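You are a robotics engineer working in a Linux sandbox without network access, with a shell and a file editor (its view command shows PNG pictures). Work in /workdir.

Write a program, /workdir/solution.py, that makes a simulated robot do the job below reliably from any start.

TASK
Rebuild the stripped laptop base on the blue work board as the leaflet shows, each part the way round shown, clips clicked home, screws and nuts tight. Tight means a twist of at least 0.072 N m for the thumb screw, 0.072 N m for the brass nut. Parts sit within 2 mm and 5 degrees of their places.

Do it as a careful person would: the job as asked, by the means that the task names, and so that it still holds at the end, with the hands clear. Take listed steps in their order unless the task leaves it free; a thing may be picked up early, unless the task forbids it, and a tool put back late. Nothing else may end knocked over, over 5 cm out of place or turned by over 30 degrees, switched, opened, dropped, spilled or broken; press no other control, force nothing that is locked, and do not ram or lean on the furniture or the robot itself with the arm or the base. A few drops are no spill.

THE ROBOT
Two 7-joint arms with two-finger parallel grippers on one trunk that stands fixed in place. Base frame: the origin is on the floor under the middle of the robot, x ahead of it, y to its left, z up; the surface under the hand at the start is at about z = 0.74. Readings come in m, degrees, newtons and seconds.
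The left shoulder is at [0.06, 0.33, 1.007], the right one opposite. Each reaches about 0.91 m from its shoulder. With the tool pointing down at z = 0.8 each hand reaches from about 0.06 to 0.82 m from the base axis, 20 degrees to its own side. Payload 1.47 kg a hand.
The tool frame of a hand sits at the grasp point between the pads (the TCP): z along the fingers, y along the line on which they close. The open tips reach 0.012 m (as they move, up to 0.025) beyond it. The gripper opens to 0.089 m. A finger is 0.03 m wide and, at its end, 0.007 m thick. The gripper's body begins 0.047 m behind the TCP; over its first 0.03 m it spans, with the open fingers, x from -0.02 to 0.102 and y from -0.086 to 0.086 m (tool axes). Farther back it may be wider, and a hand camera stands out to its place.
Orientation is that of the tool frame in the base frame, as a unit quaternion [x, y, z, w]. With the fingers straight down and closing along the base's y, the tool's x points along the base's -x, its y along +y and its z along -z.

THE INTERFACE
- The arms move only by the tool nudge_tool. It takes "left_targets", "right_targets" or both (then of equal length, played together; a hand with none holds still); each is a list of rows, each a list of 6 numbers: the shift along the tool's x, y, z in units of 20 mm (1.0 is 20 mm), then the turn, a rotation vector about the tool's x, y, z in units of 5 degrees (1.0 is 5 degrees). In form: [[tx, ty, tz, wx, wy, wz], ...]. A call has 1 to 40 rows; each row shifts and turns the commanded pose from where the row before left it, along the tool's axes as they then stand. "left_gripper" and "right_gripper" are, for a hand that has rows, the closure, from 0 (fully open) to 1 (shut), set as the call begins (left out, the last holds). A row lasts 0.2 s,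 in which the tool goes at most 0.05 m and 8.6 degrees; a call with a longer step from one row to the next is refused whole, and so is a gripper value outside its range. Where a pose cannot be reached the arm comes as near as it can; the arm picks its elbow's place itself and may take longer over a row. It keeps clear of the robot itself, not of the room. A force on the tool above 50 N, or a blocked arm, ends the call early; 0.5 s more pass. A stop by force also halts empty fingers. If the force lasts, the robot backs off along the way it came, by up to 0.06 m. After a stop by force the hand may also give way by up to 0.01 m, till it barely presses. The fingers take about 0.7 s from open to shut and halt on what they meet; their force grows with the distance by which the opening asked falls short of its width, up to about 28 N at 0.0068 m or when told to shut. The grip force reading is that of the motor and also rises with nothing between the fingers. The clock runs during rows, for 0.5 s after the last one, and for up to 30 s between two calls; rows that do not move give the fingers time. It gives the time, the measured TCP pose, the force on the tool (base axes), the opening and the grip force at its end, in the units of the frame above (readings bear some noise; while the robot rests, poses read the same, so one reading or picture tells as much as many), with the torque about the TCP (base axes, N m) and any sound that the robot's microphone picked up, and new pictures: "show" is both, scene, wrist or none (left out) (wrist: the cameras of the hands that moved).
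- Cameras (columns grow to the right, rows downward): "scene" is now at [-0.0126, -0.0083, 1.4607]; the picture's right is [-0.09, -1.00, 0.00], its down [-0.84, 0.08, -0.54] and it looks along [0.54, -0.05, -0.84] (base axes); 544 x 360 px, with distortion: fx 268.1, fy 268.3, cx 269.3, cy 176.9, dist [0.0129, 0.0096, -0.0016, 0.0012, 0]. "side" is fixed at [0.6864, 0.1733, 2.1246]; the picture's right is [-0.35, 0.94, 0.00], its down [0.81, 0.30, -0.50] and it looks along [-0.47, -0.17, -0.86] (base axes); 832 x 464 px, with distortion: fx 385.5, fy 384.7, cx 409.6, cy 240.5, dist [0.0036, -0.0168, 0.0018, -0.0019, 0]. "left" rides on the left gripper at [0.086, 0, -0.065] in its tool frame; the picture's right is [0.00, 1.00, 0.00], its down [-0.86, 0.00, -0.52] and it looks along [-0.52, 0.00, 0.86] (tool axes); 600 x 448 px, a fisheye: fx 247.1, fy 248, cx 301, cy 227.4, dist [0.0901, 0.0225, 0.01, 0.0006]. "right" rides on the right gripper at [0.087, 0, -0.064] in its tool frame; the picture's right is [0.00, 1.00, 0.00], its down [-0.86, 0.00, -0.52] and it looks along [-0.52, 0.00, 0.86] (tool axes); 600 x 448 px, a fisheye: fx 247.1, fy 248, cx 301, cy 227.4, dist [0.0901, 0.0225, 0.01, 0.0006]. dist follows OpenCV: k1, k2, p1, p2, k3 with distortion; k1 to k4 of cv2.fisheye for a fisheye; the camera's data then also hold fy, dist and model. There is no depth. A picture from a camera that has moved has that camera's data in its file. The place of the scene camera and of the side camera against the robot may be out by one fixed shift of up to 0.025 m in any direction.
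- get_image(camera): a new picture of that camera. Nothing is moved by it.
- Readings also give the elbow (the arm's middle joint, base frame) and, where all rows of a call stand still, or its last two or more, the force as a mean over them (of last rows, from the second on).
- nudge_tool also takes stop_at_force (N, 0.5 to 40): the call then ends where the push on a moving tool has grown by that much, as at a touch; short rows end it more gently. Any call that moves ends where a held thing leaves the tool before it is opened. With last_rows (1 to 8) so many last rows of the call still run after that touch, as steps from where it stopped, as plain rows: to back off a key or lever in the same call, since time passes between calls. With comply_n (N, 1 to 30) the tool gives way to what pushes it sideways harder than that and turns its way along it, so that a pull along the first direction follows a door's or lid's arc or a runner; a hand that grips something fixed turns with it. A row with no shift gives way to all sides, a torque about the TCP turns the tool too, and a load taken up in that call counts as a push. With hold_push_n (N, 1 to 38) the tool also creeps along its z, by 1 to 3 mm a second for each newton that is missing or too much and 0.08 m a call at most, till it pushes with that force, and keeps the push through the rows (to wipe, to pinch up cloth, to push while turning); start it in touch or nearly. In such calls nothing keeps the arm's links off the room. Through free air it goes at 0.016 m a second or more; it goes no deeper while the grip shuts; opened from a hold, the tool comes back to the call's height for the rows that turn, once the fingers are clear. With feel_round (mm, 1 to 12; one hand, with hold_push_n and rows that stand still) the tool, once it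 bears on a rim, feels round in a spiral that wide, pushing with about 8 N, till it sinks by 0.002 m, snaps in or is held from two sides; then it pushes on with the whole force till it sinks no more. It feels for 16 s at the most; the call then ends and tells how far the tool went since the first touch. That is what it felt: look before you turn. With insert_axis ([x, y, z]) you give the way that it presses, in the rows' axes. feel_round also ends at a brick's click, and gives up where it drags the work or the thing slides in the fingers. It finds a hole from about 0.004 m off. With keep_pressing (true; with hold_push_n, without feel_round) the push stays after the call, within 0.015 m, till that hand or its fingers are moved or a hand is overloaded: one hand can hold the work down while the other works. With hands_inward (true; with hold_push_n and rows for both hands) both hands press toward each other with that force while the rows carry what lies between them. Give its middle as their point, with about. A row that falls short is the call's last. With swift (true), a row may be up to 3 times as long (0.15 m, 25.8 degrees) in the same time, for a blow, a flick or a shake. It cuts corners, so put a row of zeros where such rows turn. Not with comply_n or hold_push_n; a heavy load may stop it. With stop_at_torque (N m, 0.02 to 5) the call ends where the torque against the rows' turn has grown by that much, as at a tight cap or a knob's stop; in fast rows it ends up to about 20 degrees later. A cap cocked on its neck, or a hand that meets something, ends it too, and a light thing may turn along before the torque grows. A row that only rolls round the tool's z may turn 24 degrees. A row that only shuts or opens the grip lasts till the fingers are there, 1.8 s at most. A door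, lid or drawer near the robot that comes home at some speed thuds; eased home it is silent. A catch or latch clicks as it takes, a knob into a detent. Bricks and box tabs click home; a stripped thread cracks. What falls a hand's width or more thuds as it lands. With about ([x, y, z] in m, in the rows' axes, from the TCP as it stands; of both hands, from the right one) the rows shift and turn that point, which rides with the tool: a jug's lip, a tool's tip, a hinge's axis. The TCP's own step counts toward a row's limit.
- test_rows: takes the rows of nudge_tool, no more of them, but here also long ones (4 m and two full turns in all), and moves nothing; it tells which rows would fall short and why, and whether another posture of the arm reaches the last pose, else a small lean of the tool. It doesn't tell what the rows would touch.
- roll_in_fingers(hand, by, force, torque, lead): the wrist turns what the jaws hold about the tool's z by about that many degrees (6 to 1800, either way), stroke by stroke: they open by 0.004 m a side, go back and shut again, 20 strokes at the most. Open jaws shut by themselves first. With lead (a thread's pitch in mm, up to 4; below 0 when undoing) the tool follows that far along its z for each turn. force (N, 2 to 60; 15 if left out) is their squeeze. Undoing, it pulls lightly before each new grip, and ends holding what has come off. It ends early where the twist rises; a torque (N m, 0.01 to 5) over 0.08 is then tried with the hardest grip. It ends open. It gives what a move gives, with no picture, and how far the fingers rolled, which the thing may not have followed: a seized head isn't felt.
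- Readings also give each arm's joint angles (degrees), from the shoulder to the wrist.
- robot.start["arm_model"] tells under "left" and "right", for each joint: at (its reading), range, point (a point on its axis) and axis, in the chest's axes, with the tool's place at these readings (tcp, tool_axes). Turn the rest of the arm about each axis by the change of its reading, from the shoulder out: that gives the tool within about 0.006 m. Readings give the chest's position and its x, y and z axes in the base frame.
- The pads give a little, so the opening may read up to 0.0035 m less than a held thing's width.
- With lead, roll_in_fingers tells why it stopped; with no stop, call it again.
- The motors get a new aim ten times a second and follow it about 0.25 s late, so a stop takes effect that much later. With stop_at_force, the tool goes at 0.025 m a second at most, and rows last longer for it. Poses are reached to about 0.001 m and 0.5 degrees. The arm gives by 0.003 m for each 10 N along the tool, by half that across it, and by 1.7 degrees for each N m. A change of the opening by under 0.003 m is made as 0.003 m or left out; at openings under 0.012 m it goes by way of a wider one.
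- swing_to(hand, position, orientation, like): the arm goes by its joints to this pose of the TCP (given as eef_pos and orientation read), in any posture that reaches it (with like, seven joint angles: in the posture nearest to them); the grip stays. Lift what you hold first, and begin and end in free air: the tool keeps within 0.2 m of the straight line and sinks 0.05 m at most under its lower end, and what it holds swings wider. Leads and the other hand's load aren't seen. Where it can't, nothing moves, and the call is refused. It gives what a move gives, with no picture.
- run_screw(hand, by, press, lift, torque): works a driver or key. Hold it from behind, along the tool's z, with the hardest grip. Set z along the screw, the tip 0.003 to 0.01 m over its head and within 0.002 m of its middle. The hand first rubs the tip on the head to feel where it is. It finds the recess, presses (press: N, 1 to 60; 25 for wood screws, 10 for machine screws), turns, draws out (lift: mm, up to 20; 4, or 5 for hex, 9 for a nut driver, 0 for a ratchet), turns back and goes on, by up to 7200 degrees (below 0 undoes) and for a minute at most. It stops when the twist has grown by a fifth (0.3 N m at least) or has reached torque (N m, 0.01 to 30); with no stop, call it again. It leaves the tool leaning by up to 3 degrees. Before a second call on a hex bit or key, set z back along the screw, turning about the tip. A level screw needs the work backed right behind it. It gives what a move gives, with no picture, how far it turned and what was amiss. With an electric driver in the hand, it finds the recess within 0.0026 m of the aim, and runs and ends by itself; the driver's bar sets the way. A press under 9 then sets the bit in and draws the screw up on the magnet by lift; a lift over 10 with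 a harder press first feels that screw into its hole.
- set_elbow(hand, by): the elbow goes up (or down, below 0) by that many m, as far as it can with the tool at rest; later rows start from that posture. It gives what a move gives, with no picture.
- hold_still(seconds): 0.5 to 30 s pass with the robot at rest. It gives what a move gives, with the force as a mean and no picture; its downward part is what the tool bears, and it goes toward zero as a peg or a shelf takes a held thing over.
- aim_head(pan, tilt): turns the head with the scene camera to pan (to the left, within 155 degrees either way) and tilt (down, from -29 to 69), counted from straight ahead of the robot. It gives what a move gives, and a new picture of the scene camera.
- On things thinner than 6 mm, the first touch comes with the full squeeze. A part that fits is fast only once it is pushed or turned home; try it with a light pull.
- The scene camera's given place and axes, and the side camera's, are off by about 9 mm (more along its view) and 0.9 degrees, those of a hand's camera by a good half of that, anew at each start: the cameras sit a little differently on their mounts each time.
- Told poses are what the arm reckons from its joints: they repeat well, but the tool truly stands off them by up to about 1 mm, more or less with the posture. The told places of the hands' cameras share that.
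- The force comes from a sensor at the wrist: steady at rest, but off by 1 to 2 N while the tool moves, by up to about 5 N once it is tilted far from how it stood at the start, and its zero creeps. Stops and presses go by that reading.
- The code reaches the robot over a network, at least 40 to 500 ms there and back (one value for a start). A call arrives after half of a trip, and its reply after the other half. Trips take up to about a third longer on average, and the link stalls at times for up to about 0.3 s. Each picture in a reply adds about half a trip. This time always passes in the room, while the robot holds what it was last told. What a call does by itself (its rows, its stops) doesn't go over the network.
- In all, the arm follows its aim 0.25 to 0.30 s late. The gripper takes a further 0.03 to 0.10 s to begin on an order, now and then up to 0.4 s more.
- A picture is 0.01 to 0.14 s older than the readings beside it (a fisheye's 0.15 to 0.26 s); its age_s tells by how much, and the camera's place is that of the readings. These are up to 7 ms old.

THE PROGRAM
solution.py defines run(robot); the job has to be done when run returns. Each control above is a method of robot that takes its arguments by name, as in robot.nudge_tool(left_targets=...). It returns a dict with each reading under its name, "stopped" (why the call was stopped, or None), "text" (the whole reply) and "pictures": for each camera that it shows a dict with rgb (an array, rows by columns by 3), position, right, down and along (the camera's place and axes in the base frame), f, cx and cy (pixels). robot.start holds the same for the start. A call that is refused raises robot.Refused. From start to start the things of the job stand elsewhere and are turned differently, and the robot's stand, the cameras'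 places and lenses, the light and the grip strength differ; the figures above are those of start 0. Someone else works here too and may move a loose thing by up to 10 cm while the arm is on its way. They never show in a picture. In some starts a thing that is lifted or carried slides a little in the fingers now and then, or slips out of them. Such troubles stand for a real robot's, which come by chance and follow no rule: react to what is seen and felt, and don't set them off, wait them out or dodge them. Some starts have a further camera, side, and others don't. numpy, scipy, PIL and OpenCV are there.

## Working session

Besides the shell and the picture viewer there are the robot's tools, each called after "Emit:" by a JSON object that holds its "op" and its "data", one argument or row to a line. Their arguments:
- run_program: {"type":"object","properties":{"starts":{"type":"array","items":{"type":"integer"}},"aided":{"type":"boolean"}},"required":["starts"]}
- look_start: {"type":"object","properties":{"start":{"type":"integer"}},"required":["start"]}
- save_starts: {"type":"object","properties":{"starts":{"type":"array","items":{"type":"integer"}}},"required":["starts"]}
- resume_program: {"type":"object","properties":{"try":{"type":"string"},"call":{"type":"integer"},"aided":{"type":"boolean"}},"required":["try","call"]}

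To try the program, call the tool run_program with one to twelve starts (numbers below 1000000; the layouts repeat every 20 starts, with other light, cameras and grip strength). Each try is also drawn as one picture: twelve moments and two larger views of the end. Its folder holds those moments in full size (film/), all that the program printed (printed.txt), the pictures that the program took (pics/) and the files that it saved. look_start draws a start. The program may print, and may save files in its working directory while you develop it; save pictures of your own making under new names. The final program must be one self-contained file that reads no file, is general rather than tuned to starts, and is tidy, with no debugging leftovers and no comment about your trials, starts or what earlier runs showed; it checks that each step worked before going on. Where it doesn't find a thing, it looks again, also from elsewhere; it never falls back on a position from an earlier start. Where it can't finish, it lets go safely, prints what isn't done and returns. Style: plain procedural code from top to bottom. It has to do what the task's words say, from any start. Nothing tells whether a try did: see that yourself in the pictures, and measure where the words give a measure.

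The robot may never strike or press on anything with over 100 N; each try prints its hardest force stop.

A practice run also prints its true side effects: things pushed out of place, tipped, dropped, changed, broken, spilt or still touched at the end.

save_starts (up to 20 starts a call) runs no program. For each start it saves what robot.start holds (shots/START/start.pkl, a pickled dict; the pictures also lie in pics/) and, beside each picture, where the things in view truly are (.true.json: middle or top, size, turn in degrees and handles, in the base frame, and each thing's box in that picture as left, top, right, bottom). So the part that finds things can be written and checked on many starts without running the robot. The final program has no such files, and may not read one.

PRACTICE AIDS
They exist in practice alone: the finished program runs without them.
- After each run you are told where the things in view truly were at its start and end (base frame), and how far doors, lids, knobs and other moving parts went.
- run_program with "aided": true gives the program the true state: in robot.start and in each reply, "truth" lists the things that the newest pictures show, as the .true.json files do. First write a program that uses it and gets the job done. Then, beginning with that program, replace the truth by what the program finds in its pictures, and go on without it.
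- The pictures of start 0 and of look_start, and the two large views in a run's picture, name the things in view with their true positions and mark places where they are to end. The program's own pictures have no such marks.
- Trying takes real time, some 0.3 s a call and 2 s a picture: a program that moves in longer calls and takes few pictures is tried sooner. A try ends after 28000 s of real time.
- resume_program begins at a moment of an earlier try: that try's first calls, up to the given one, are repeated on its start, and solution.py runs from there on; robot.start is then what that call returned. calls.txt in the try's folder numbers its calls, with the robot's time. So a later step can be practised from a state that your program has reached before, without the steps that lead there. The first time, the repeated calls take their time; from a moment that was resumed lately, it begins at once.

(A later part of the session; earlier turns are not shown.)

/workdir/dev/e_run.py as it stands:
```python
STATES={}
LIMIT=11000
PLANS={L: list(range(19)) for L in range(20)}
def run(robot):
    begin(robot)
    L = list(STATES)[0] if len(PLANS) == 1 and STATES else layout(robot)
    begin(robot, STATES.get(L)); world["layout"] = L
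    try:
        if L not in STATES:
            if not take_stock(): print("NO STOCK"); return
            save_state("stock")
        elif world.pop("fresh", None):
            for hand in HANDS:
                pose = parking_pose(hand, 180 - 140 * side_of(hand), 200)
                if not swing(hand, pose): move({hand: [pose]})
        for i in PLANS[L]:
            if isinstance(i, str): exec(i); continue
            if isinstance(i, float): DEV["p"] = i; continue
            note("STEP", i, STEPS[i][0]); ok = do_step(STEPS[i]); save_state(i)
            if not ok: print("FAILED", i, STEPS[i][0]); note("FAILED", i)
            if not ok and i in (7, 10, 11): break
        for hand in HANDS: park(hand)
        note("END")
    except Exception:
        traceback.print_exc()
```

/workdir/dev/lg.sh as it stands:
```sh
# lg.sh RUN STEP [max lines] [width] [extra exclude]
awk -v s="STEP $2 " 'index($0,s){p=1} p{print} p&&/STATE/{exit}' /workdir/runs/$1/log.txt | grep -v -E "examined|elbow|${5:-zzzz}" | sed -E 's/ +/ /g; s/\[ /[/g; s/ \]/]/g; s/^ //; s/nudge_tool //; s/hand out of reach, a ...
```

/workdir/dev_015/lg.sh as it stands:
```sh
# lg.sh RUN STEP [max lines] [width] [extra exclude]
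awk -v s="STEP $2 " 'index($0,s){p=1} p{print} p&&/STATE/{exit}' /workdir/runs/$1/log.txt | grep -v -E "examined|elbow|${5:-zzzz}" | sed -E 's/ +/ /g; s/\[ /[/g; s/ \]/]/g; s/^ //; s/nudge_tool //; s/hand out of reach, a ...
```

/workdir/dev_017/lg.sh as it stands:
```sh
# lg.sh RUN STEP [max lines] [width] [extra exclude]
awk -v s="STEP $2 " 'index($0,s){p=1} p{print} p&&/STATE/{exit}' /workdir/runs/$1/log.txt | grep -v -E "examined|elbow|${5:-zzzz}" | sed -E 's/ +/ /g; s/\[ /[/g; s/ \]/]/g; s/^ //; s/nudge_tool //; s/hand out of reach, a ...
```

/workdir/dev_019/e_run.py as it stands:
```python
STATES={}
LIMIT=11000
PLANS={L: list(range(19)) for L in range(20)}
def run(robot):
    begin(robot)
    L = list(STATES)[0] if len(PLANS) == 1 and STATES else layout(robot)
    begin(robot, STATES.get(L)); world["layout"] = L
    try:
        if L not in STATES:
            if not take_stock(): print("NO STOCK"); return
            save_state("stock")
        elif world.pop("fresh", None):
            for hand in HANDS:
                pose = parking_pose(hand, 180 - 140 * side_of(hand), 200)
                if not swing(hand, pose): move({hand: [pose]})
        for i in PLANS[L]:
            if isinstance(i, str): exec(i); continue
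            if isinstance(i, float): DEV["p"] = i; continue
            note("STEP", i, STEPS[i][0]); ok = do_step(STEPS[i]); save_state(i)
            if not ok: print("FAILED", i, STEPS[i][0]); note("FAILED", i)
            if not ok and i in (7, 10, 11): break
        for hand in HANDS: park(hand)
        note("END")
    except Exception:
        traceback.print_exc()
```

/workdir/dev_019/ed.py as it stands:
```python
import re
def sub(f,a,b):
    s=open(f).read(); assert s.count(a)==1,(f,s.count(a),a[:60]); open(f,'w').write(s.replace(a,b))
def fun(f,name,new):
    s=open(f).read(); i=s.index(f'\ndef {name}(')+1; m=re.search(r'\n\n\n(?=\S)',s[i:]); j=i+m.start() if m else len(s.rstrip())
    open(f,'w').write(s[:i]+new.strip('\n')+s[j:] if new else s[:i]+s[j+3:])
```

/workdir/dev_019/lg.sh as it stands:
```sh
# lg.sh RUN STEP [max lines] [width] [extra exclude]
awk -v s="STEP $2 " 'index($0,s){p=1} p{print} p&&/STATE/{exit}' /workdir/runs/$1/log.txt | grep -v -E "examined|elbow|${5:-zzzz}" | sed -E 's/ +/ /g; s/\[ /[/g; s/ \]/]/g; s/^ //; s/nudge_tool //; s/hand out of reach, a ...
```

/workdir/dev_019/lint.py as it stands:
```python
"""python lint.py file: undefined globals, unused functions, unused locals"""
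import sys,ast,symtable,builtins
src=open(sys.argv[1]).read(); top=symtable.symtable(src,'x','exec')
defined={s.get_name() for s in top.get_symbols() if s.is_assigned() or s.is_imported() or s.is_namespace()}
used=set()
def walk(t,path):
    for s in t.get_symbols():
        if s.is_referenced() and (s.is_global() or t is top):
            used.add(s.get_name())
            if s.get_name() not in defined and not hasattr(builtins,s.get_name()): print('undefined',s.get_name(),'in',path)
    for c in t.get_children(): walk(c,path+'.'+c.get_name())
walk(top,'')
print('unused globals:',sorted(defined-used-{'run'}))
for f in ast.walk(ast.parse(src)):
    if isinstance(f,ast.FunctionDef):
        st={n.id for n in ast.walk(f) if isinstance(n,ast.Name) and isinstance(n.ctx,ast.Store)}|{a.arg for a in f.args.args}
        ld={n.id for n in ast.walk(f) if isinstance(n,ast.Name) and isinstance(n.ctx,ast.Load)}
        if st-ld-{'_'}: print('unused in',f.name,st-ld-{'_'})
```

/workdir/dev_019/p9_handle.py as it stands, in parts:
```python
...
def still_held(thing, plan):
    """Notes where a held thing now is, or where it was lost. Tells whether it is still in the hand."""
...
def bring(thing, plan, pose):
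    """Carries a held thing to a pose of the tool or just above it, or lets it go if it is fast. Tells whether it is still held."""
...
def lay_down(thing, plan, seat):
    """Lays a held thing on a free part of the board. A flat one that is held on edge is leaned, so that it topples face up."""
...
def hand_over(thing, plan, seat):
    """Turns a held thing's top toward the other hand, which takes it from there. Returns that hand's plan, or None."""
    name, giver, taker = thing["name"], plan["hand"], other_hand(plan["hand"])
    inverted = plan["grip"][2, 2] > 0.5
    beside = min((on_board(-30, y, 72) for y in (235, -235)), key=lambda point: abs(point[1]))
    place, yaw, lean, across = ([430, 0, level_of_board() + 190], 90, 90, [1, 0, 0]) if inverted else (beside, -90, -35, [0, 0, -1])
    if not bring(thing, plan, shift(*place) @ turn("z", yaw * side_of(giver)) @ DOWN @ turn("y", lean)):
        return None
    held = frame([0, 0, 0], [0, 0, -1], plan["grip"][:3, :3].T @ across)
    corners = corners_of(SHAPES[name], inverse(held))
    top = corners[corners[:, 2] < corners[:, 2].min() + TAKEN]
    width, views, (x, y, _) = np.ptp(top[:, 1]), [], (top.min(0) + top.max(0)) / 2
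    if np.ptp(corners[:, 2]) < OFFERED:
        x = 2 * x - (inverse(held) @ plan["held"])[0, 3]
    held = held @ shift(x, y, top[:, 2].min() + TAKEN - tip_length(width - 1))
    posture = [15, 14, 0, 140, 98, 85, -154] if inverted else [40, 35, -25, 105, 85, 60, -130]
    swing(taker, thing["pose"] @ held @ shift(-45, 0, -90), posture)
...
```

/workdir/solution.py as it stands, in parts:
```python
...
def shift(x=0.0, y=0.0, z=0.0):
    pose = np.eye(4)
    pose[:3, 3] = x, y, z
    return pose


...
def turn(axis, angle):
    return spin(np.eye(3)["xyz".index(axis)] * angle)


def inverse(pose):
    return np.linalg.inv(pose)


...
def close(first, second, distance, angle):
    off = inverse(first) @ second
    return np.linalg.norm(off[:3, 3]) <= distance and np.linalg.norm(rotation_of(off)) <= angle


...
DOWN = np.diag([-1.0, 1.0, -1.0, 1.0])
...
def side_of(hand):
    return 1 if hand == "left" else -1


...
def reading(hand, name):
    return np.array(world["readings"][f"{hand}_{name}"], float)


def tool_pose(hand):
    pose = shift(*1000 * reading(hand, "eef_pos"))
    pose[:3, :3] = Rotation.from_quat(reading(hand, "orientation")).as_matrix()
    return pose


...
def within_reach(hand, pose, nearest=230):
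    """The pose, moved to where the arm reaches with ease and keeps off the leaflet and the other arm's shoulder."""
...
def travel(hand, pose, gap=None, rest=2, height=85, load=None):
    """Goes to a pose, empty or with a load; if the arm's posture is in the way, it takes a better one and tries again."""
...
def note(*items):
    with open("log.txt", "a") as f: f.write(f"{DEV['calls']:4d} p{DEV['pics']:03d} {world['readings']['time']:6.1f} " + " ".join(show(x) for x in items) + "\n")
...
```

```bash
cd /workdir/dev; sh lg.sh 023_start227 6 90 190
```

```text
179 p070 316.7 STEP 6 jack
191 p076 340.2 plan left move [[-0. -19.96 6.51] r[-69.3 69.3 69.3]] 23.00 27.35 False False
193 p077 346.8 plan left move [[-0. -19.96 6.51] r[-69.3 69.3 69.3]] 23.00 27.11 False False
195 p077 354.7 down -0.31 [-0.1 -0.33 0.31] 23.10 [0. -0.3 0.2]
196 p077 355.7 shut [[0.08 0.23 -0.31] r[-0. 0. -0.]] 13.90 [-0.3 -0.1 0.3] 18.0
197 p078 355.7 in hand [-0.01 0. 0.23] [-0.27 -0.1 0.21]
201 p078 368.9 laid [-1.32 0.34 -0.33] [0. -0.6 0.]
215 p084 394.3 plan left hand over [[-0. -19.63 -6.98] r[-69.3 69.3 69.3]] 23.00 3.88 False False
217 p085 408.5 plan left hand over [[-0. -19.63 -6.98] r[-69.3 69.3 69.3]] 23.00 1.40 False False
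219 p085 418.1 down 0.27 [0.22 0.35 -0.27] 22.80 [-0.3 -0.3 -0.1]
220 p085 419.2 shut [[-0.22 -0.35 0.37] r[-0.3 0. -0.]] 13.90 [-0.4 -0.4 0.3] 21.2
221 p086 419.2 in hand [-0.05 -0. 0.19] [-0.03 0.01 0.02]
223 p086 423.8 !! left OOR: row 11 (row 11: the arm is stretched; short by 0.007 m and 8.0 degrees)
223 p086 423.8 UNWIND 1 [[-25.22 -100.86 48.16] r[60.6 7.8 141.7]] [55.1 74.7 -2.7 24.7 0.4 91.7 -9.6]
224 p086 424.9 !! left OOR: row 2 (row 2: the arm is stretched; short by 0.037 m and 0.0 degrees)
226 p086 429.1 !! left OOR: row 9 (row 9: the arm is stretched; short by 0.006 m and 8.0 degrees)
227 p086 430.2 !! swing_to stopped: it found no way there; nothing moved
229 p087 434.0 offered [1.11 -1.03 -0.65] 0.64 [[-45.3 0.82 -30.39] r[-0.2 -0.5 -0.2]]
231 p088 435.9 offered [-0.53 -1.28 -1.27] 0.54 [[-0.7 0.51 -20.73] r[-0.2 -0.1 0.]]
233 p088 438.6 down -0.61 [-0.24 -0.06 0.61] 21.50 [-0.2 -0.4 0.1]
234 p088 439.6 shut [[0.33 -0.04 -0.65] r[0.2 0.1 -0.]] 13.90 [-0.2 -0.4 0.1] 21.5
235 p089 439.6 in hand [-0.72 0.03 1.19] [-0.13 0.66 0.17]
237 p089 441.5 !! left OOR: row 1 (row 1: the arm is stretched; short by 0.01 m and 0.0 degrees)
238 p089 443.1 !! stops so far: 1, the hardest at 70 N | stopped in row 5 (left hand): the force on the tool passed its limit at 70 N (the readings are from after the stop); 
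238 p089 443.1 UNWIND 1 [[-587.93 308.31 51.13] r[2.1 -9.4 70.]] [45.4 41.8 -0.6 76.6 9.6 65.6 40.2]
239 p089 444.1 !! stops so far: 1, the hardest at 70 N | stopped in row 2 (right hand): the held thing left the tool; 
240 p089 445.2 !! swing_to stops so far: 1, the hardest at 70 N
241 p089 449.1 !! stops so far: 1, the hardest at 70 N
242 p089 450.3 !! stops so far: 1, the hardest at 70 N
243 p089 453.8 !! swing_to stops so far: 1, the hardest at 70 N
244 p089 455.1 !! stops so far: 1, the hardest at 70 N
244 p089 455.1 LOST jack [[422.15 -113.43 896.77] r[-0.3 0. 90.2]] 6.90
244 p089 455.1 LOST jack [[422.15 -113.43 896.77] r[-0.3 0. 90.2]] 6.90
245 p089 457.8 !! stops so far: 1, the hardest at 70 N
246 p089 461.1 !! stops so far: 1, the hardest at 70 N
247 p090 461.1 change [455.8 -153.87 749.29] 0.95
248 p090 464.4 !! stops so far: 1, the hardest at 70 N
250 p091 466.4 !! stops so far: 1, the hardest at 70 N
252 p092 473.2 !! stops so far: 1, the hardest at 70 N
254 p093 476.9 !! stops so far: 1, the hardest at 70 N
256 p094 480.7 !! stops so far: 1, the hardest at 70 N
258 p095 484.3 !! stops so far: 1, the hardest at 70 N
259 p096 484.3 plan left hand over [[-20.69 0.01 -6.98] r[-0. 90. 0.]] 25.03 3.36 False False
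260 p096 501.1 !! stops so far: 1, the hardest at 70 N
261 p097 501.1 plan left hand over [[-20.69 0.01 -6.98] r[-0. 90. 0.]] 25.03 0.50 False False
262 p097 511.8 !! stops so far: 1, the hardest at 70 N
263 p097 513.3 !! stops so far: 1, the hardest at 70 N
263 p097 513.3 down 0.24 [-0.33 -0.25 -0.24] 24.80 [-0.3 -0.6 -0.3]
264 p097 514.3 !! stops so far: 1, the hardest at 70 N
264 p097 514.3 shut [[0.09 -0.1 0.12] r[0.1 0.1 0.]] 15.80 [-0.3 -0.7 -0.3] 20.3
265 p098 514.3 in hand [-0.57 -0.02 -0.28] [0.25 0.05 -0.18]
266 p098 515.6 !! stops so far: 1, the hardest at 70 N
267 p098 518.1 !! stops so far: 1, the hardest at 70 N
268 p098 522.4 !! swing_to stops so far: 1, the hardest at 70 N
269 p098 524.0 !! stops so far: 1, the hardest at 70 N
270 p099 524.0 offered [0.76 0.29 -2.64] 0.66 [[-47.89 -0.92 -30.17] r[0.1 -0.1 0.3]]
271 p099 525.5 !! stops so far: 1, the hardest at 70 N
272 p100 525.5 offered [0.76 0.5 -2.67] 0.64 [[0.39 -0.49 -22.42] r[0.2 -0.3 0.3]]
273 p100 526.9 !! stops so far: 1, the hardest at 70 N
274 p100 528.2 !! stops so far: 1, the hardest at 70 N
274 p100 528.2 down 0.03 [0.09 -0.51 -0.03] 24.10 [-0.1 -0.1 -0.1]
275 p100 529.4 !! stops so far: 1, the hardest at 70 N
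275 p100 529.4 shut [[-0.06 0.31 0.25] r[0.1 -0.3 0.]] 15.80 [0.1 -0.4 0.] 20.4
276 p101 529.4 in hand [-1.56 0.25 1.25] [-0.09 -2.91 0.05]
277 p101 530.5 !! stops so far: 1, the hardest at 70 N
278 p101 532.1 !! stops so far: 1, the hardest at 70 N
279 p101 535.8 !! stops so far: 1, the hardest at 70 N
280 p101 537.0 !! stops so far: 1, the hardest at 70 N
281 p101 539.1 !! swing_to stops so far: 1, the hardest at 70 N
282 p101 540.5 !! stops so far: 1, the hardest at 70 N
283 p101 543.9 !! stops so far: 1, the hardest at 70 N
284 p101 545.9 !! stops so far: 1, the hardest at 70 N
284 p101 545.9 laid [-0.45 0.75 0.89] [-0.4 -0.1 0.]
285 p101 547.1 !! stops so far: 1, the hardest at 70 N
286 p101 548.7 !! stops so far: 1, the hardest at 70 N
287 p101 551.9 !! stops so far: 1, the hardest at 70 N
288 p101 556.7 !! stops so far: 1, the hardest at 70 N
290 p102 558.7 !! stops so far: 1, the hardest at 70 N
291 p103 558.7 plan left put [[-0. -9. 33.26] r[127.3 127.3 0.]] 23 2.33 False False
292 p103 565.6 !! stops so far: 1, the hardest at 70 N
293 p104 565.6 plan left put [[0. -9. 33.26] r[127.3 127.3 -0.]] 23 2.32 False False
294 p104 571.3 !! stops so far: 1, the hardest at 70 N
295 p104 573.0 !! stops so far: 1, the hardest at 70 N
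295 p104 573.0 down 0.44 [-0.09 0.97 -0.44] 23.10 [0.1 -0.3 -0.4]
296 p104 574.2 !! stops so far: 1, the hardest at 70 N
296 p104 574.2 shut [[-0.47 -0.21 0.14] r[-0. 0.2 -0.1]] 13.90 [0. -0.7 -0.1] 18.6
297 p105 574.2 in hand [-0.36 0.14 1.23] [-0.04 1.5 -0.]
298 p105 575.7 !! stops so far: 1, the hardest at 70 N
299 p105 581.6 !! stops so far: 1, the hardest at 70 N
301 p106 583.9 !! stops so far: 1, the hardest at 70 N
```

```bash
cd /workdir/dev; cat data.py | sed -n 1,80p | cut -c1-200
```

```text
import sys,glob,pickle,time,json,re; sys.path.insert(0,'/workdir/dev')
import core
from core import *
import view as V
np.set_printoptions(precision=2,suppress=True,linewidth=170)
O={0:(0,0),1:(-50,100),11:(-50,100),2:(100,50),3:(100,200),4:(-50,150),5:(50,150),8:(50,150),12:(50,150),6:(0,200),18:(0,200),7:(100,150),9:(50,50),10:(100,100),15:(100,100),17:(100,100),13:(-50,0),14
def true_base(s): return shift(490+O[s%20][0],-80+O[s%20][1],751)
def begin(start):
    world.clear(); world.update(readings=dict(start),mounts={},rays={},aims={},failed=[],upset=False,snapped=False,slipped=False)
def load(run,pat='v*.pkl'):
    out=[]
    for f in sorted(glob.glob(f'/workdir/runs/{run}/{pat}')):
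        p,r=pickle.load(open(f,'rb')); world['readings'].update(r); n=f.split('/')[-1][:-4]
        v=make_view(n.split('_')[-1],p); v['name']=n; v['rgb']=p['rgb']; out.append(v)
    return out
def overlay(view,items,c,size,N=300,g=0.75):
    p=dict(view,rgb=view['picture'].astype(np.uint8),position=view['pose'][:3,3]/1000,right=view['pose'][:3,0],down=view['pose'][:3,1],along=view['pose'][:3,2])
    c=np.array(c)/1000; size/=1000
    im=V.fv(p,c,size,size/N,g); o,ex,ey,n=V.facing(p,c,size,size/N); d=c-p['position']; d/=np.linalg.norm(d)
    for solids,pose in items:
        pts=carry(pose,outline(solids,pose,view)[0])/1000
        r=pts-p['position']; q=p['position']+r*((c-p['position'])@d/(r@d))[:,None]-o
        for u,v in zip(q@ex/(ex@ex),q@ey/(ey@ey)):
            if 0<=u<n-1 and 0<=v<n-1: im[int(v+.5),int(u+.5)]=(255,0,255)
    return im
NAMES={'laptop speaker':'speaker','red port card':'port card','orange switch card':'switch card','laptop mainboard':'mainboard','socket processor':'processor','laptop heat sink':'heat sink','laptop fa
def truth(s):
    out=[]
    for f in glob.glob(f'/workdir/shots/{s%20}/pics/*.true.json'):
        for t in json.load(open(f))['things']:
            n=[v for k,v in NAMES.items() if k in t['name'] or t['name'].endswith(v)]
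            if n and not any(o[0]==n[0] and math.dist(o[1],np.array(t['centre'])*1000)<3 for o in out): out.append((n[0],np.array(t['centre'])*1000,t.get('yaw'),t.get('tilt')))
    return out
def box_middle(name,pose):
    c=corners_of(SHAPES[name]); return carry(pose,(c.min(0)+c.max(0))/2)
def survey008(s):
    M=pickle.load(open('/workdir/dev/mounts008.pkl','rb')); run=f'008_start{s}'; begin(pickle.load(open(f'/workdir/runs/{run}/start.pkl','rb')))
    for h in HANDS: world['mounts'][h]=M[s,h][0]
    return load(run),M[s,'left'][1]
def pic(run,n):
    k=pickle.load(open(f'/workdir/runs/{run}/p{n:03d}.pkl','rb')); rgb=cv2.imdecode(k['png'],1)
    v=dict(k,picture=rgb.astype(np.float32),rgb=rgb,name=f'p{n}'); v['tones']=tones_of(v['picture'])
    world.setdefault('rays',{})
    if v['camera'] not in world['rays']: world['rays'][v['camera']]=lines_of_sight(v)
    return v
def raw(run,ns,cols=2,scale=1.0,g=0.75,crop=None):
    ims=[]
    for n in ns:
        r,n=(n if isinstance(n,tuple) else (run,n))
        im=V.gam(pic(r,n)['rgb'],g)
        if crop: im=im[crop[1]:crop[3],crop[0]:crop[2]]
        im=cv2.resize(im,None,fx=scale,fy=scale,interpolation=cv2.INTER_CUBIC); cv2.putText(im,f'{r} p{n}',(5,15),0,0.5,(255,255,0)); ims.append(im)
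    V.sheet(ims,cols)
def setw(run,v):
    st=pickle.load(open(f'/workdir/runs/{run}/state_stock.pkl','rb'))
    world.update(board=st['board'],things=list(v['things'] or st['things']),mounts=st['mounts'],readings={'arm_model':st['arm_model']})
    world['base']=[t for t in world['things'] if t['name']=='base'][0]
def logl(run): return open(f'/workdir/runs/{run}/log.txt').read().splitlines()
def wire(v,items,c,size,N=420,g=0.6):
    p=dict(v,rgb=v['picture'].astype(np.uint8),position=v['pose'][:3,3]/1000,right=v['pose'][:3,0],down=v['pose'][:3,1],along=v['pose'][:3,2])
    c=np.array(c)/1000; size/=1000
    im=V.fv(p,c,size,size/N,g).copy(); o,ex,ey,n=V.facing(p,c,size,size/N); d=c-p['position']; d/=np.linalg.norm(d)
    for solids,pose,col in items:
        for s in solids:
            for e in s['edges']:
                if not e[4]: continue
                r=carry(pose,np.array([e[0],e[1]]))/1000-p['position']
                if (r@d).min()<0.01: continue
                q=p['position']+r*((c-p['position'])@d/(r@d))[:,None]-o
                uv=np.c_[q@ex/(ex@ex),q@ey/(ey@ey)]
                cv2.line(im,tuple((uv[0]*16).astype(int)),tuple((uv[1]*16).astype(int)),col,1,cv2.LINE_AA,4)
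    return im
```

```bash
cd /workdir/runs/023_start227; grep -n "^#\|^---\|^== " replies.txt | head -3; python - <<'E'
import re
t=open('replies.txt').read()
i=t.index('passed its limit')
parts=re.split(r'\n(?=\S*\s*\d+ (?:nudge_tool|swing_to|get_image|hold_still|roll_in))',t)
print(len(parts)); print(t[i-900:i+200])
E
sed -n 222,240p calls.txt | cut -c1-250
```

```text
1:#1 swing_to {'hand': 'left', 'position': [0.4, 0.52, 0.9453765653523515], 'orientation': [-0.5678256866324859, 0.8231488259120254, 0.0, 0.0], 'like': [-29.197486046064476, 5, 0, 110, 0, 65, -140.0]}
22:#2 swing_to {'hand': 'right', 'position': [0.4, -0.52, 0.9453765653523515], 'orientation': [0.5678256866324859, 0.8231488259120254, 0.0, 0.0], 'like': [-29.197486046064476, 5, 0, 110, 0, 65, -140.0]}
43:#3 nudge_tool {'left_gripper': 0.0, 'left_targets': 11}
842
ef_pos: [0.485, -0.1384, 0.8469]
left_orientation: [0.997, -0.004, -0.073, 0.03]
left_force: [4.3, -3.6, -2.7]
left_moment: [-0.11, -0.06, 0.13]
left_finger_gap: 0.032
left_grasp_force: 1.7
left_joint angles: [45.4, 41.8, -0.6, 76.6, 9.6, 65.6, 40.2]
left_elbow: [0.2251, 0.1641, 1.191]
right_eef_pos: [0.4381, -0.1424, 0.8324]
right_orientation: [0.762, -0.025, 0.647, 0.002]
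right_force: [-4.0, 5.6, 4.2]
right_moment: [-0.03, -0.11, 0.02]
right_finger_gap: 0.004
right_grasp_force: 4.9
right_joint angles: [0.1, 21.1, 48.1, 160.9, -131.1, 89.3, 167.9]
right_elbow: [0.1981, -0.29, 1.2679]
left joints allow a turn about the tool's z of: [240.0, -150.0]
chest position: [-0.0003, 0.0005, 1.0071]
chest axes: [[1.0, 0.0003, 0.0002], [-0.0003, 1.0, -0.0004], [-0.0002, 0.0004, 1.0]]
head pan, tilt: [9.7, 55.3]
stops so far: 1, the hardest at 70 N
stopped in row 5 (left hand): the force on the tool passed its limit at 70 N (the readings are from after the stop); the commanded pose is now the measured one
#239 nudge_tool {'left_targets': 2}
time: 444.1
left_eef_pos: [0.482, -0.1397, 0.9042]
left_
222 420.7 s nudge_tool
223 423.8 s nudge_tool
224 424.9 s nudge_tool
225 426.5 s swing_to
226 429.1 s nudge_tool
227 430.2 s hold_still
228 434.0 s nudge_tool
229 434.1 s get_image
230 435.9 s nudge_tool
231 436.0 s get_image
232 437.2 s nudge_tool
233 438.6 s nudge_tool
234 439.6 s nudge_tool
235 439.6 s get_image
236 440.7 s nudge_tool
237 441.5 s nudge_tool
238 443.1 s nudge_tool
239 444.1 s nudge_tool
240 445.2 s swing_to
```

```bash
cd /workdir/runs/023_start227; python - <<'E'
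import re
t=open('replies.txt').read()
parts=re.split(r'\n(?=#\d+ )',t)
for p in parts[219:242]:
    L=p.splitlines(); d=dict(l.split(': ',1) for l in L[1:] if ': ' in l)
    print(L[0][:60], '| L',d['left_eef_pos'],d['left_orientation'],d['left_joint angles'][1:-1].replace(' ',''),d['left_finger_gap'],'| R',d['right_eef_pos'],d['right_orientation'])
E
```

```text
#220 nudge_tool {'left_gripper': 0.9324324324322115, 'left_t | L [0.4129, -0.2388, 0.7747] [-0.37, 0.929, -0.002, 0.001] 50.8,52.9,11.4,70.9,-10.9,57.0,-72.9 0.0139 | R [0.3983, -0.5198, 0.8965] [0.824, -0.566, 0.0, -0.002]Traceback (most recent call last):
  File "<stdin>", line 6, in <module>
KeyError: 'left_eef_pos'
```

```bash
cd /workdir/runs/023_start227; python - <<'E'
import re
t=open('replies.txt').read()
parts=re.split(r'\n(?=#\d+ )',t)
for p in parts[219:242]:
    L=p.splitlines(); d=dict(l.split(': ',1) for l in L[1:] if ': ' in l)
    if 'left_eef_pos' not in d: continue
    print(L[0][:32], '| L',d['left_eef_pos'],d['left_orientation'],d['left_joint angles'][1:-1].replace(' ',''),d['left_finger_gap'],'| R',d['right_eef_pos'],d['right_orientation'])
E
```

```text
#220 nudge_tool {'left_gripper': | L [0.4129, -0.2388, 0.7747] [-0.37, 0.929, -0.002, 0.001] 50.8,52.9,11.4,70.9,-10.9,57.0,-72.9 0.0139 | R [0.3983, -0.5198, 0.8965] [0.824, -0.566, 0.0, -0.002]
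#222 nudge_tool {'stop_at_force' | L [0.413, -0.2385, 0.7862] [-0.37, 0.929, -0.002, 0.001] 50.6,51.9,11.6,70.8,-10.8,58.2,-73.0 0.0139 | R [0.3983, -0.5198, 0.8965] [0.824, -0.566, 0.0, -0.002]
#223 nudge_tool {'left_targets': | L [0.4586, -0.2136, 0.7974] [0.846, -0.525, -0.082, -0.054] 55.1,74.7,-2.7,24.7,0.4,91.7,-9.6 0.0139 | R [0.3983, -0.5198, 0.8965] [0.824, -0.566, 0.0, -0.002]
#224 nudge_tool {'left_targets': | L [0.4576, -0.2118, 0.8349] [0.845, -0.526, -0.08, -0.051] 55.0,70.7,-2.6,26.0,0.5,94.0,-9.8 0.0139 | R [0.3983, -0.5198, 0.8965] [0.824, -0.566, 0.0, -0.002]
#225 swing_to {'hand': 'left', ' | L [0.4574, -0.2128, 0.8351] [0.85, -0.527, -0.001, -0.001] 55.2,48.9,-2.3,66.7,1.9,64.6,-10.8 0.0139 | R [0.3984, -0.5198, 0.8965] [0.824, -0.566, 0.0, -0.002]
#226 nudge_tool {'left_targets': | L [0.4931, -0.1943, 0.8301] [0.991, -0.086, -0.104, -0.007] 48.6,73.3,-4.5,22.5,11.7,93.8,36.8 0.0139 | R [0.3984, -0.5197, 0.8965] [0.824, -0.566, 0.0, -0.002]
#228 nudge_tool {'right_gripper' | L [0.4931, -0.1945, 0.8302] [0.991, -0.086, -0.104, -0.007] 48.6,73.3,-4.6,22.3,11.8,93.9,36.7 0.0139 | R [0.4115, -0.1804, 0.7812] [0.775, -0.065, 0.626, 0.057]
#230 nudge_tool {'right_gripper' | L [0.493, -0.1945, 0.8301] [0.991, -0.086, -0.104, -0.007] 48.6,73.7,-4.7,21.7,11.9,94.2,36.8 0.0139 | R [0.4282, -0.1826, 0.8237] [0.772, -0.066, 0.63, 0.056]
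#232 nudge_tool {'right_gripper' | L [0.493, -0.1945, 0.8302] [0.991, -0.086, -0.104, -0.007] 48.6,73.7,-4.7,21.7,11.9,94.2,36.8 0.0139 | R [0.4344, -0.1834, 0.8227] [0.772, -0.066, 0.63, 0.056]
#233 nudge_tool {'stop_at_force' | L [0.4929, -0.1945, 0.8302] [0.991, -0.086, -0.104, -0.007] 48.6,73.7,-4.7,21.7,11.9,94.2,36.8 0.0139 | R [0.449, -0.1856, 0.8199] [0.772, -0.066, 0.63, 0.057]
#234 nudge_tool {'right_gripper' | L [0.4931, -0.1944, 0.8302] [0.991, -0.086, -0.104, -0.007] 48.6,73.7,-4.7,21.7,11.9,94.2,36.8 0.0139 | R [0.449, -0.1857, 0.8198] [0.772, -0.066, 0.63, 0.056]
#236 nudge_tool {'left_gripper': | L [0.493, -0.1945, 0.8302] [0.991, -0.086, -0.104, -0.007] 48.6,73.7,-4.7,21.7,11.9,94.2,36.8 0.0241 | R [0.449, -0.1856, 0.8198] [0.772, -0.066, 0.63, 0.057]
#237 nudge_tool {'left_targets': | L [0.4934, -0.194, 0.8299] [0.991, -0.086, -0.104, -0.007] 48.4,71.6,-2.9,25.6,10.2,92.3,36.8 0.0241 | R [0.449, -0.1856, 0.8198] [0.772, -0.066, 0.63, 0.057]
#238 nudge_tool {'left_targets': | L [0.485, -0.1384, 0.8469] [0.997, -0.004, -0.073, 0.03] 45.4,41.8,-0.6,76.6,9.6,65.6,40.2 0.032 | R [0.4381, -0.1424, 0.8324] [0.762, -0.025, 0.647, 0.002]
#239 nudge_tool {'left_targets': | L [0.482, -0.1397, 0.9042] [0.996, -0.012, -0.081, 0.024] 45.2,39.6,-0.3,70.5,9.0,74.9,40.9 0.0314 | R [0.4389, -0.1478, 0.8303] [0.767, -0.032, 0.641, 0.012]
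#240 swing_to {'hand': 'left', ' | L [0.4818, -0.1401, 0.9046] [1.0, -0.011, -0.003, 0.002] 50.2,34.9,-3.1,78.7,2.3,66.4,45.4 0.0314 | R [0.4388, -0.1477, 0.8304] [0.767, -0.032, 0.641, 0.011]
#241 nudge_tool {'left_targets': | L [0.4013, 0.5214, 0.9002] [0.821, 0.571, 0.002, 0.001] 11.5,-13.2,-39.8,139.4,-10.8,50.9,48.9 0.0314 | R [0.4388, -0.1475, 0.8305] [0.767, -0.032, 0.641, 0.012]
#242 nudge_tool {'right_targets' | L [0.4014, 0.5207, 0.9003] [0.821, 0.571, 0.002, 0.0] 11.5,-13.1,-39.8,139.4,-10.8,51.0,48.9 0.0314 | R [0.4222, -0.1131, 0.9187] [0.761, 0.001, 0.648, -0.032]
```

```bash
cd /workdir/dev; sh lg.sh 023_start252 12 30 170; echo; sh lg.sh 023_start276 9 26 170; echo; sh lg.sh 023_start276 12 40 150 "plan|host"
```

```text
510 p154 1098.8 STEP 12 nut
514 p156 1105.0 plan right put [[0. 0. 29.43] r[-127.3 -127.3 -0.]] 21.40 0.23 False False
516 p157 1109.0 plan right hand over [[-0. 0. -19.61] r[0. -0. 180.]] 21.67 0.67 False False
518 p157 1114.2 down -0.20 [-0.06 0.17 0.2] 21.10 [0.3 -0.3 0.2]
519 p157 1115.8 shut [[-0.04 -0.17 0.] r[0.1 -0.1 -0.]] 11.50 [0.5 -0.2 0.2] 16.9
520 p158 1115.8 in hand [-0.47 0. -0.29] [0.01 -0.07 -0.]
525 p159 1130.3 offered [0.58 0.52 1.82] 0.85 [[-46.51 1.06 -26.69] r[0. 0.4 -0.1]]
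527 p160 1132.2 offered [0.1 0.52 0.13] 0.74 [[0.17 0.14 -23.5] r[-0.2 0.1 -0.3]]
529 p160 1135.6 down 0.30 [-0.12 0.26 -0.3] 20.50 [-0.4 0.6 -1.5]
530 p160 1137.2 shut [[0.12 -0.16 0.2] r[0. -0. -0.2]] 11.50 [0.1 0.9 -1.3] 16.9
531 p161 1137.2 in hand [-0.37 -0.24 0.36] [-0.04 0.17 0.]
536 p161 1148.5 !! swing_to heard: thud | stopped (left hand): the held thing left the tool; 
537 p161 1150.1 LOST nut [[431.2 50.61 919.45] r[-0.1 0.1 89.4]] 4.70
537 p161 1150.1 LOST nut [[431.2 50.61 919.45] r[-0.1 0.1 89.4]] 4.70
538 p161 1153.0 UNWIND 0 [[-100.12 589.6 26.7] r[0. 0. -24.6]] [58.7 70.6 -107.3 134. 64.3 88.4 -102.6]
542 p162 1161.2 change [446.46 48.64 752.46] 0.79
555 p168 1192.7 plan left move [[-0. -0. 31.43] r[127.3 127.3 0.]] 21.57 28.02 False False
557 p169 1200.5 plan left move [[0. -0. 31.43] r[-127.3 -127.3 -0.]] 21.57 27.80 False False
559 p169 1208.2 down 0.05 [0.26 -0.16 -0.05] 21.10 [-0.9 0.5 0.8]
560 p169 1209.5 shut [[-0.26 0.35 0.15] r[0.1 0.1 0.2]] 9.90 [-0.8 0.2 0.] 17.3
561 p170 1209.5 in hand [-0.15 -0.19 0.22] [-0.09 1.75 0.]
564 p170 1216.8 laid [-0.34 -0.03 0.45] [-0.5 0.2 -0.3]
579 p176 1250.0 plan right hand over [[-1.53 -21.26 -9.98] r[-66.2 71.2 66.2]] 21.64 2.52 False False
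581 p177 1261.5 plan right hand over [[-1.75 -21.25 -9.98] r[-65.8 71.4 65.8]] 21.63 0.00 False False
583 p177 1268.6 down -0.14 [0.39 0.31 0.14] 21.10 [0.7 -0.3 0.3]
584 p177 1270.2 shut [[-0.46 -0.58 -0.34] r[-0.1 0.2 0.1]] 11.20 [0.6 -0.3 0.4] 16.4
585 p178 1270.2 in hand [-0.95 0.07 -0.46] [-0. 4.8 0.04]
590 p179 1281.5 offered [0.57 -1.44 -0.04] 0.82 [[-45.36 0.94 -30.02] r[-0.1 0.5 0.1]]
592 p180 1284.2 offered [-0.89 -1.54 -0.41] 0.76 [[-2. -0.25 -21.27] r[-0.3 0.6 -0.2]]
594 p180 1287.3 down -0.28 [-0.52 -0.41 0.28] 20.80 [0. 0.5 -1.1]

314 p102 725.8 STEP 9 screw
319 p104 737.0 plan left hand over [[-21.44 0.4 -10.4] r[0.8 90. -0.8]] 21.37 0.70 False False
321 p105 743.1 plan left hand over [[-21.44 0.62 -10.4] r[1.3 90. -1.3]] 21.37 0.01 False False
323 p105 748.2 down 0.24 [0.63 -0.1 -0.24] 21.20 [-0.2 -0.1 -0.4]
324 p105 749.5 shut [[-0.85 0.07 0.03] r[-0.1 -0.1 0.]] 12.00 [-0.4 0. -0.5] 18.2
325 p106 749.5 in hand [-0.2 0. 0.09] [0. -0.1 -0.17]
330 p107 763.8 offered [2.74 -0.57 2.11] 0.78 [[-43.53 0.3 -32.7] r[-0.3 0.2 -0.2]]
332 p108 766.2 offered [-0.57 -0.9 0.69] 0.68 [[-1.77 -0.27 -18.89] r[-0.5 0.5 -0.2]]
334 p108 769.9 down -0.06 [-0.15 -0.42 0.06] 20.40 [2.3 -1.5 -0.2]
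335 p108 771.3 shut [[0.49 0.12 0.06] r[0.2 -0. -0.3]] 12.00 [2.6 -1.9 -0.2] 19.1
336 p109 771.3 in hand [-0.66 -0.05 0.58] [0.05 -0.73 -0.01]
341 p109 782.4 !! swing_to heard: thud | stopped (right hand): the held thing left the tool; 
342 p109 784.0 LOST screw [[548.12 113.78 883.5] r[2.6 2.9 -86.3]] 4.40
342 p109 784.0 LOST screw [[548.12 113.78 883.5] r[2.6 2.9 -86.3]] 4.40
344 p110 787.9 change [469.75 116.4 750.05] 0.66
348 p112 794.9 plan right move [[0. -21.74 10.22] r[-69.3 -69.3 -69.3]] 21.37 28.52 False False
350 p113 801.3 plan right move [[-0.22 -21.74 10.22] r[-69.7 -69. -69.7]] 21.37 28.19 False False
352 p113 806.5 down -0.12 [-0.08 0.18 0.12] 21.20 [0.7 -0.2 0.]
353 p113 807.8 shut [[-0.18 -0.32 0.18] r[0. 0.4 0.2]] 12.00 [0.7 -0.6 0.4] 18.0
354 p114 807.8 in hand [-0.21 0.09 -0.03] [0. 0.96 0.]
357 p114 816.0 laid [-0.29 0.16 -0.19] [0.6 -0.3 0.5]
364 p116 831.5 plan left hand over [[-0.43 -21.44 -10.4] r[-68.4 69.8 68.4]] 21.37 1.22 False False
366 p117 836.8 plan left hand over [[-0.64 -21.44 -10.4] r[-68. 70.1 68.]] 21.36 1.20 False False
368 p117 841.9 down 0.05 [-0.22 -0.52 -0.05] 21.20 [-0.5 -0.3 -0.5]
369 p117 843.2 shut [[0.07 0.65 0.15] r[-0.1 -0.2 -0.3]] 12.00 [-0.3 -0.2 -0.2] 19.4
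370 p118 843.2 in hand [-0.48 0.1 -0.29] [-0. -0.93 -0.11]

518 p146 1236.3 STEP 12 nut
526 p149 1253.7 down -0.51 [0.42 0.25 0.51] 21.60 [0.2 0.1 0.3]
527 p149 1255.1 shut [[-0.42 -0.24 -0.41] r[-0.1 -0. -0.]] 11.60 [0.2 0.2 -0.1] 20.6
528 p150 1255.1 in hand [-1.13 -0.04 -0.85] [0.19 -1.61 -0.01]
529 p150 1257.4 !! stopped in row 4 (right hand): the held thing left the tool; 
529 p150 1257.4 LOST nut [[539.67 -403.02 759.94] r[4.2 1.8 -127.]] 4.40
529 p150 1257.4 LOST nut [[539.67 -403.02 759.94] r[4.2 1.8 -127.]] 4.40
531 p151 1260.7 change [492.92 -87.41 752.93] 0.23
535 p153 1267.3 change [441.68 -83.52 749.92] 0.21
539 p155 1277.8 change [517.72 -154.99 761.64] 0.19
551 p161 1299.8 found nut [[538.44 -402.67 748.14] r[0.9 0.8 24.9]] 5.82
559 p164 1319.0 down 0.11 [-0.63 -0.37 -0.11] 21.20 [0.3 0.3 0.5]
560 p164 1320.4 shut [[0.54 0.48 0.4] r[-0.1 0.1 0.3]] 12.00 [0.3 0.2 0.4] 19.4
561 p165 1320.4 in hand [-0.3 -0.08 -0.23] [-0.01 -1.33 -0.01]
563 p165 1325.7 !! stopped in row 11 (right hand): the held thing left the tool; 
563 p165 1325.7 LOST nut [[565.13 -333.16 767.57] r[-0. -0.2 -110.5]] 4.80
565 p166 1328.7 change [554.65 -356.34 749.76] 0.80
573 p169 1347.7 down -0.04 [0.43 0.01 0.04] 22.00 [0.1 -0.3 0.5]
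574 p169 1349.0 shut [[-0.42 -0.01 0.26] r[0.1 -0.3 0.]] 12.00 [0.1 -0.2 0.5] 20.7
575 p170 1349.0 in hand [-0.02 -0.06 -0.49] [-0.03 0.03 -0.01]
580 p172 1360.9 slip 0.19 0.19 [-1.38 -0.1 1.19] [-0. -1.08 -0.01]
581 p172 1364.7 touch [[0.1 -0.02 2.96] r[0.1 -0. -0.2]] [0. -0.1 0.5] [0.06 -0.03 0.07] 12.00
582 p172 1369.5 turned [[-0.45 -0.59 0.6] r[-0.2 -0.3 -90.]] [1.2 0.8 3.7] [0.06 0.01 0.07]
583 p172 1371.4 pulled [[-0.53 -0.54 0.5] r[-0.3 -0. -90.]] [4.5 1.8 -4.]
588 p172 1381.4 set None -1.99 [0.5 -0.3 0.5] [32.3 29.4 -14. 108. 10. 44. 113.4]
590 p172 1389.2 stroke 49.91 [-0.24 -0.52 0.21] 11.60 [-0.2 -0.2 0.1] [0.03 0.03 0.05]
592 p172 1397.5 stroke 49.88 [0.06 -0.12 -0.19] 11.60 [-0.2 -0.3 0.5] [0.03 0.01 0.06]
594 p172 1405.6 stroke 49.99 [-0.24 -0.42 -0.19] 12.00 [-0.2 0.1 0.4] [-0.01 0.04 0.04]
596 p172 1414.4 stroke 49.96 [-0.34 -0.12 -0.29] 12.00 [0.7 0.6 0.6] [-0.02 0.02 0.05]
598 p172 1423.2 stroke 50.01 [-0.24 -0.62 0.01] 11.20 [-1. -1.8 0.9] [0.02 0.06 0.05]
600 p172 1431.3 stroke 49.74 [-0.34 -0.42 0.21] 11.60 [-0.1 0.3 0.8] [0.01 0.05 0.06]
602 p172 1439.5 stroke 50.31 [-0.14 -0.32 -0.09] 12.00 [-0.5 0.1 0.4] [0.03 -0.01 0.07]
604 p172 1447.7 stroke 50.15 [-0.24 -0.42 0.71] 11.20 [0.1 -0.4 0.6] [0.05 0.02 0.1]
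606 p172 1466.0 !! roll_in_fingers fingers rolled: 47.0 | strokes: 2 | stopped: the twist at the wrist rose to the torque asked for
606 p172 1466.0 rolled 2080.05 [-0.74 -0.42 0.71] 18.40 [0.1 -0.1 0.3] [12. 28.2 8.3 108.4 -5.9 43.6 -3.3]
608 p172 1479.6 !! roll_in_fingers fingers rolled: 2.0 | strokes: 2 | stopped: the twist at the wrist rose to the torque asked for
608 p172 1479.6 rolled 2080.05 [0.36 -0.12 0.41] 18.40 [0.7 -0.3 0.7] [20.3 28.3 -0.9 108. 0.4 43.8 42.2]
610 p172 1482.2 STATE 12 real 5081
```

```bash
cd /workdir/runs; grep -h "left the tool" 017_*/log.txt 018_*/log.txt 023_*/log.txt | sed -E 's/ +/ /g' | awk '{print $5,$6,$7}' | sort | uniq -c; for d in 017_* 018_* 023_*; do echo "$d $(grep -c ' offered ' $d/log.txt) $(grep 'left the tool' $d/log.txt | awk '{print substr($5,1,2) $1}' | tr '\n' ' ')"; done | paste - - -
```

```text
      1 nudge_tool right hand
     52 nudge_tool stopped in
      5 nudge_tool stops so
      2 swing_to heard: thud
017_start140 4 nu481 nu494 nu678 	017_start142 8 nu447 nu504 	017_start144 6 nu379 
017_start145 4 nu439 	017_start147 6 nu387 	017_start148 4 
017_start149 10 nu467 nu523 nu539 	017_start152 8 nu141 nu495 	017_start154 10 nu969 
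017_start155 6 nu381 	017_start156 2 nu640 nu1324 nu1397 nu1431 	017_start158 6 nu324 
018_start161 4 nu57 nu674 nu720 	018_start162 6 nu325 	018_start163 0 
018_start166 4 nu340 nu416 	018_start168 4 nu377 nu411 nu427 nu502 	018_start170 4 nu340 
018_start171 4 	018_start173 4 nu343 	018_start174 4 nu339 
018_start176 6 nu715 	018_start177 4 	018_start179 6 nu387 nu423 nu437 
023_start161 4 nu320 nu375 	023_start163 4 	023_start205 10 nu57 nu418 nu450 nu572 nu614 nu809 
023_start209 10 nu464 	023_start217 4 nu342 nu388 	023_start220 4 nu413 
023_start227 10 nu239 nu562 	023_start233 4 nu266 	023_start250 4 
023_start252 8 nu415 sw536 	023_start274 4 nu393 	023_start276 6 sw341 nu405 nu439 nu529 nu563 
```

```bash
cd /workdir/dev; cat mkrun.py; cat build.sh mk.sh; grep -n "STATE 5 \|STATE 11 " ../runs/023_start227/log.txt ../runs/023_start252/log.txt; sed -n 1,32p devhead.py | cut -c1-220
```

```text
"""python mkrun.py 'plan dict or ALL' [states: L=path ...] -> e_run.py   (L f: fresh start with a saved stock)"""
import sys,pickle,zlib,base64
plans=sys.argv[1]; states={}; limit=int(sys.argv.pop(2))
if plans=='ALL': plans='{L: list(range(19)) for L in range(20)}'
for a in sys.argv[2:]:
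    L,p=a.split('='); st=pickle.load(open('/workdir/runs/'+p,'rb'))
    st['dev']={k:st['dev'][k] for k in ('calls','pics')}
    if 'stock' in p and L.endswith('f'): st['dev']={'calls':0,'pics':0}; st['fresh']=True; [t.update(misses=0,fumbles=0,fallen=False) for t in st['things']]; st['aims']={}
    states[int(L.rstrip('f'))]=base64.b64encode(zlib.compress(pickle.dumps(st))).decode()
open('/workdir/dev/e_run.py','w').write(f"""STATES={states!r}
LIMIT={limit}
PLANS={plans}
def run(robot):
    begin(robot)
    L = list(STATES)[0] if len(PLANS) == 1 and STATES else layout(robot)
    begin(robot, STATES.get(L)); world["layout"] = L
    try:
        if L not in STATES:
            if not take_stock(): print("NO STOCK"); return
            save_state("stock")
        elif world.pop("fresh", None):
            for hand in HANDS:
                pose = parking_pose(hand, 180 - 140 * side_of(hand), 200)
                if not swing(hand, pose): move({{hand: [pose]}})
        for i in PLANS[L]:
            if isinstance(i, str): exec(i); continue
            if isinstance(i, float): DEV["p"] = i; continue
            note("STEP", i, STEPS[i][0]); ok = do_step(STEPS[i]); save_state(i)
            if not ok: print("FAILED", i, STEPS[i][0]); note("FAILED", i)
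            if not ok and i in (7, 10, 11): break
        for hand in HANDS: park(hand)
        note("END")
    except Exception:
        traceback.print_exc()
""")
cd /workdir/dev; sh mk.sh; cat core.py devhead.py $1 > ../solution.py; python -c "import ast;ast.parse(open('../solution.py').read())"; python -m pyflakes ../solution.py 2>/dev/null
cd /workdir/dev; cat p1_geom.py p2_models.py p2b_colour.py p2c_tones.py p3_fit.py p4_robot.py p5_look.py p5b_fallen.py p6_calib.py p7_plan.py p8_about.py p9_handle.py > core.py
../runs/023_start227/log.txt:114: 179 p070  316.7 STATE 5 real 1125
../runs/023_start227/log.txt:668: 619 p166 1348.4 STATE 11 real 4891
../runs/023_start252/log.txt:112: 180 p070  342.1 STATE 5 real 1093
../runs/023_start252/log.txt:316: 510 p154 1098.8 STATE 11 real 3499

import pickle, time, traceback, zlib, base64
np.set_printoptions(precision=2, suppress=True, linewidth=200)
DEV = {"calls": 0, "pics": 0, "t0": time.time(), "keys": set()}
def show(x):
    if isinstance(x, np.ndarray) and x.shape == (4, 4): return f"[{x[:3,3]} r{rotation_of(x).round(1)}]"
    if isinstance(x, (float, np.floating)): return f"{x:.2f}"
    return str(x)
def note(*items):
    with open("log.txt", "a") as f: f.write(f"{DEV['calls']:4d} p{DEV['pics']:03d} {world['readings']['time']:6.1f} " + " ".join(show(x) for x in items) + "\n")
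_ask = ask
def ask(control, **arguments):
    DEV["calls"] += 1
    if time.time() - DEV["t0"] > LIMIT: note("TIME LIMIT"); raise TimeoutError("dev time limit")
    reply = _ask(control, **arguments)
    with open("replies.txt", "a") as f: f.write(f"#{DEV['calls']} {control} { {k: (len(v) if 'targets' in k else v) for k, v in arguments.items()} }\n{reply['text']}\n")
    if "truth" in reply: DEV["truth"] = reply["truth"]
    odd = [l for l in reply["text"].splitlines() if not l.startswith(("time", "left_", "right_", "chest", "head pan", "left joints", "right joints", "taken")) and "as much as was asked" not in l and l.strip()]
    if odd and control != "get_image": note("   !!", control, " | ".join(odd)[:300])
    return reply
_look = look
def look(camera):
    view = _look(camera)
    DEV["pics"] += 1
    keep = {k: v for k, v in view.items() if k not in ("picture", "tones", "usual")}
    keep["png"] = cv2.imencode(".png", view["picture"].astype(np.uint8))[1]
    keep["things"] = world.get("things"); keep["truth"] = DEV.pop("truth", None); DEV["last"] = keep["truth"]; keep["gap"] = gap_of(camera) if camera in HANDS else 0
    pickle.dump(keep, open(f"p{DEV['pics']:03d}.pkl", "wb"))
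    return view
def save_state(tag):
    pickle.dump({**{k: v for k, v in world.items() if k not in ("robot", "rays", "readings")}, "dev": dict(DEV), "arm_model": world["readings"]["arm_model"]}, open(f"state_{tag}.pkl", "wb"))
    note("STATE", tag, "real", round(time.time() - DEV["t0"]))
```

```bash
cd /workdir/dev; python - <<'E'
from ed import *
sub("p9_handle.py", '''    if not bring(thing, plan, shift(*place) @ turn("z", yaw * side_of(giver)) @ DOWN @ turn("y", lean)):
        return None
''', '''    offering = shift(*place) @ turn("z", yaw * side_of(giver)) @ DOWN @ turn("y", lean)
    if not bring(thing, plan, within_reach(giver, offering @ turn("y", -lean))):
        return None
    travel(giver, offering, load=(thing, plan))
    note("offering", inverse(offering) @ tool_pose(giver), reading(giver, "joint angles"))
    if not (still_held(thing, plan) and close(tool_pose(giver), offering, 40, 6)):
        lay_down(thing, plan, seat)
        return None
''')
E
python mkrun.py '{7:[6]}' 3000 7=023_start227/state_5.pkl && sh build.sh e_run.py; python lint.py ../solution.py; sed -n 178,181p ../runs/023_start227/calls.txt
```

```text
unused globals: ['TRUE_NAMES', 'fake_flip', 'measure_by_rolling_unused', 'measure_twist', 'pinch_trials', 'show_underside']
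178 316.7 s nudge_tool
179 316.8 s get_image
180 319.3 s nudge_tool
181 319.4 s get_image
```

Emit:
{"op": "resume_program", "data": {
  "try": "runs/023_start227",
  "call": 179,
  "aided": true
}}

```text
start 227: the program ran to its end; ended at 616 s after 129 calls; force stops 0; side effects: none; picture: runs/024_start227/film.png
truly, at the start (base frame, m): laptop speaker middle [0.604, 0.44, 0.754], turned 31.0 degrees; laptop speaker middle [0.401, 0.326, 0.754], turned -76.0 degrees; red port card middle [0.525, 0.275, 0.76], turned -90.0 degrees; orange switch card middle [0.518, 0.415, 0.76], turned -90.0 degrees; laptop mainboard middle [0.658, -0.22, 0.77], turned -90.0 degrees; socket processor middle [0.435, -0.002, 0.757], turned -90.0 degrees; laptop heat sink middle [0.51, -0.165, 0.761], turned -90.0 degrees; laptop fan middle [0.406, -0.33, 0.753], turned -41.0 degrees; power jack middle [0.529, 0.533, 0.748], turned -17.0 degrees; small drive middle [0.61, 0.285, 0.752], turned -90.0 degrees; thumb screw middle [0.576, 0.49, 0.754], turned -63.0 degrees; thumb screw middle [0.44, 0.494, 0.754], turned 152.0 degrees; brass nut middle [0.524, -0.328, 0.753], turned -94.0 degrees; brass nut middle [0.401, -0.122, 0.753], turned 108.0 degrees; laptop memory middle [0.435, 0.188, 0.758], turned -90.0 degrees; laptop memory middle [0.435, 0.086, 0.758], turned -90.0 degrees
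truly, at the end (base frame, m): laptop speaker middle [0.5, -0.03, 0.757], turned -90.0 degrees; laptop speaker middle [0.5, 0.17, 0.757], turned -90.0 degrees; red port card middle [0.565, 0.204, 0.76], turned -90.0 degrees; orange switch card middle [0.625, 0.155, 0.76], turned -90.0 degrees; laptop mainboard middle [0.658, -0.22, 0.77], turned -90.0 degrees; socket processor middle [0.435, -0.002, 0.757], turned -90.0 degrees; laptop heat sink middle [0.51, -0.165, 0.761], turned -90.0 degrees; laptop fan middle [0.653, -0.034, 0.756], turned -90.0 degrees; power jack middle [0.626, 0.209, 0.758], turned -90.0 degrees; small drive middle [0.568, 0.15, 0.757], turned -90.0 degrees; thumb screw middle [0.578, 0.491, 0.754], turned 22.0 degrees; thumb screw middle [0.441, 0.496, 0.754], turned 63.0 degrees; brass nut middle [0.401, -0.122, 0.753], turned 108.0 degrees; laptop memory middle [0.435, 0.188, 0.758], turned -90.0 degrees; laptop memory middle [0.435, 0.086, 0.758], turned -90.0 degrees; radio card middle [0.435, -0.068, 0.757], turned -90.0 degrees
```

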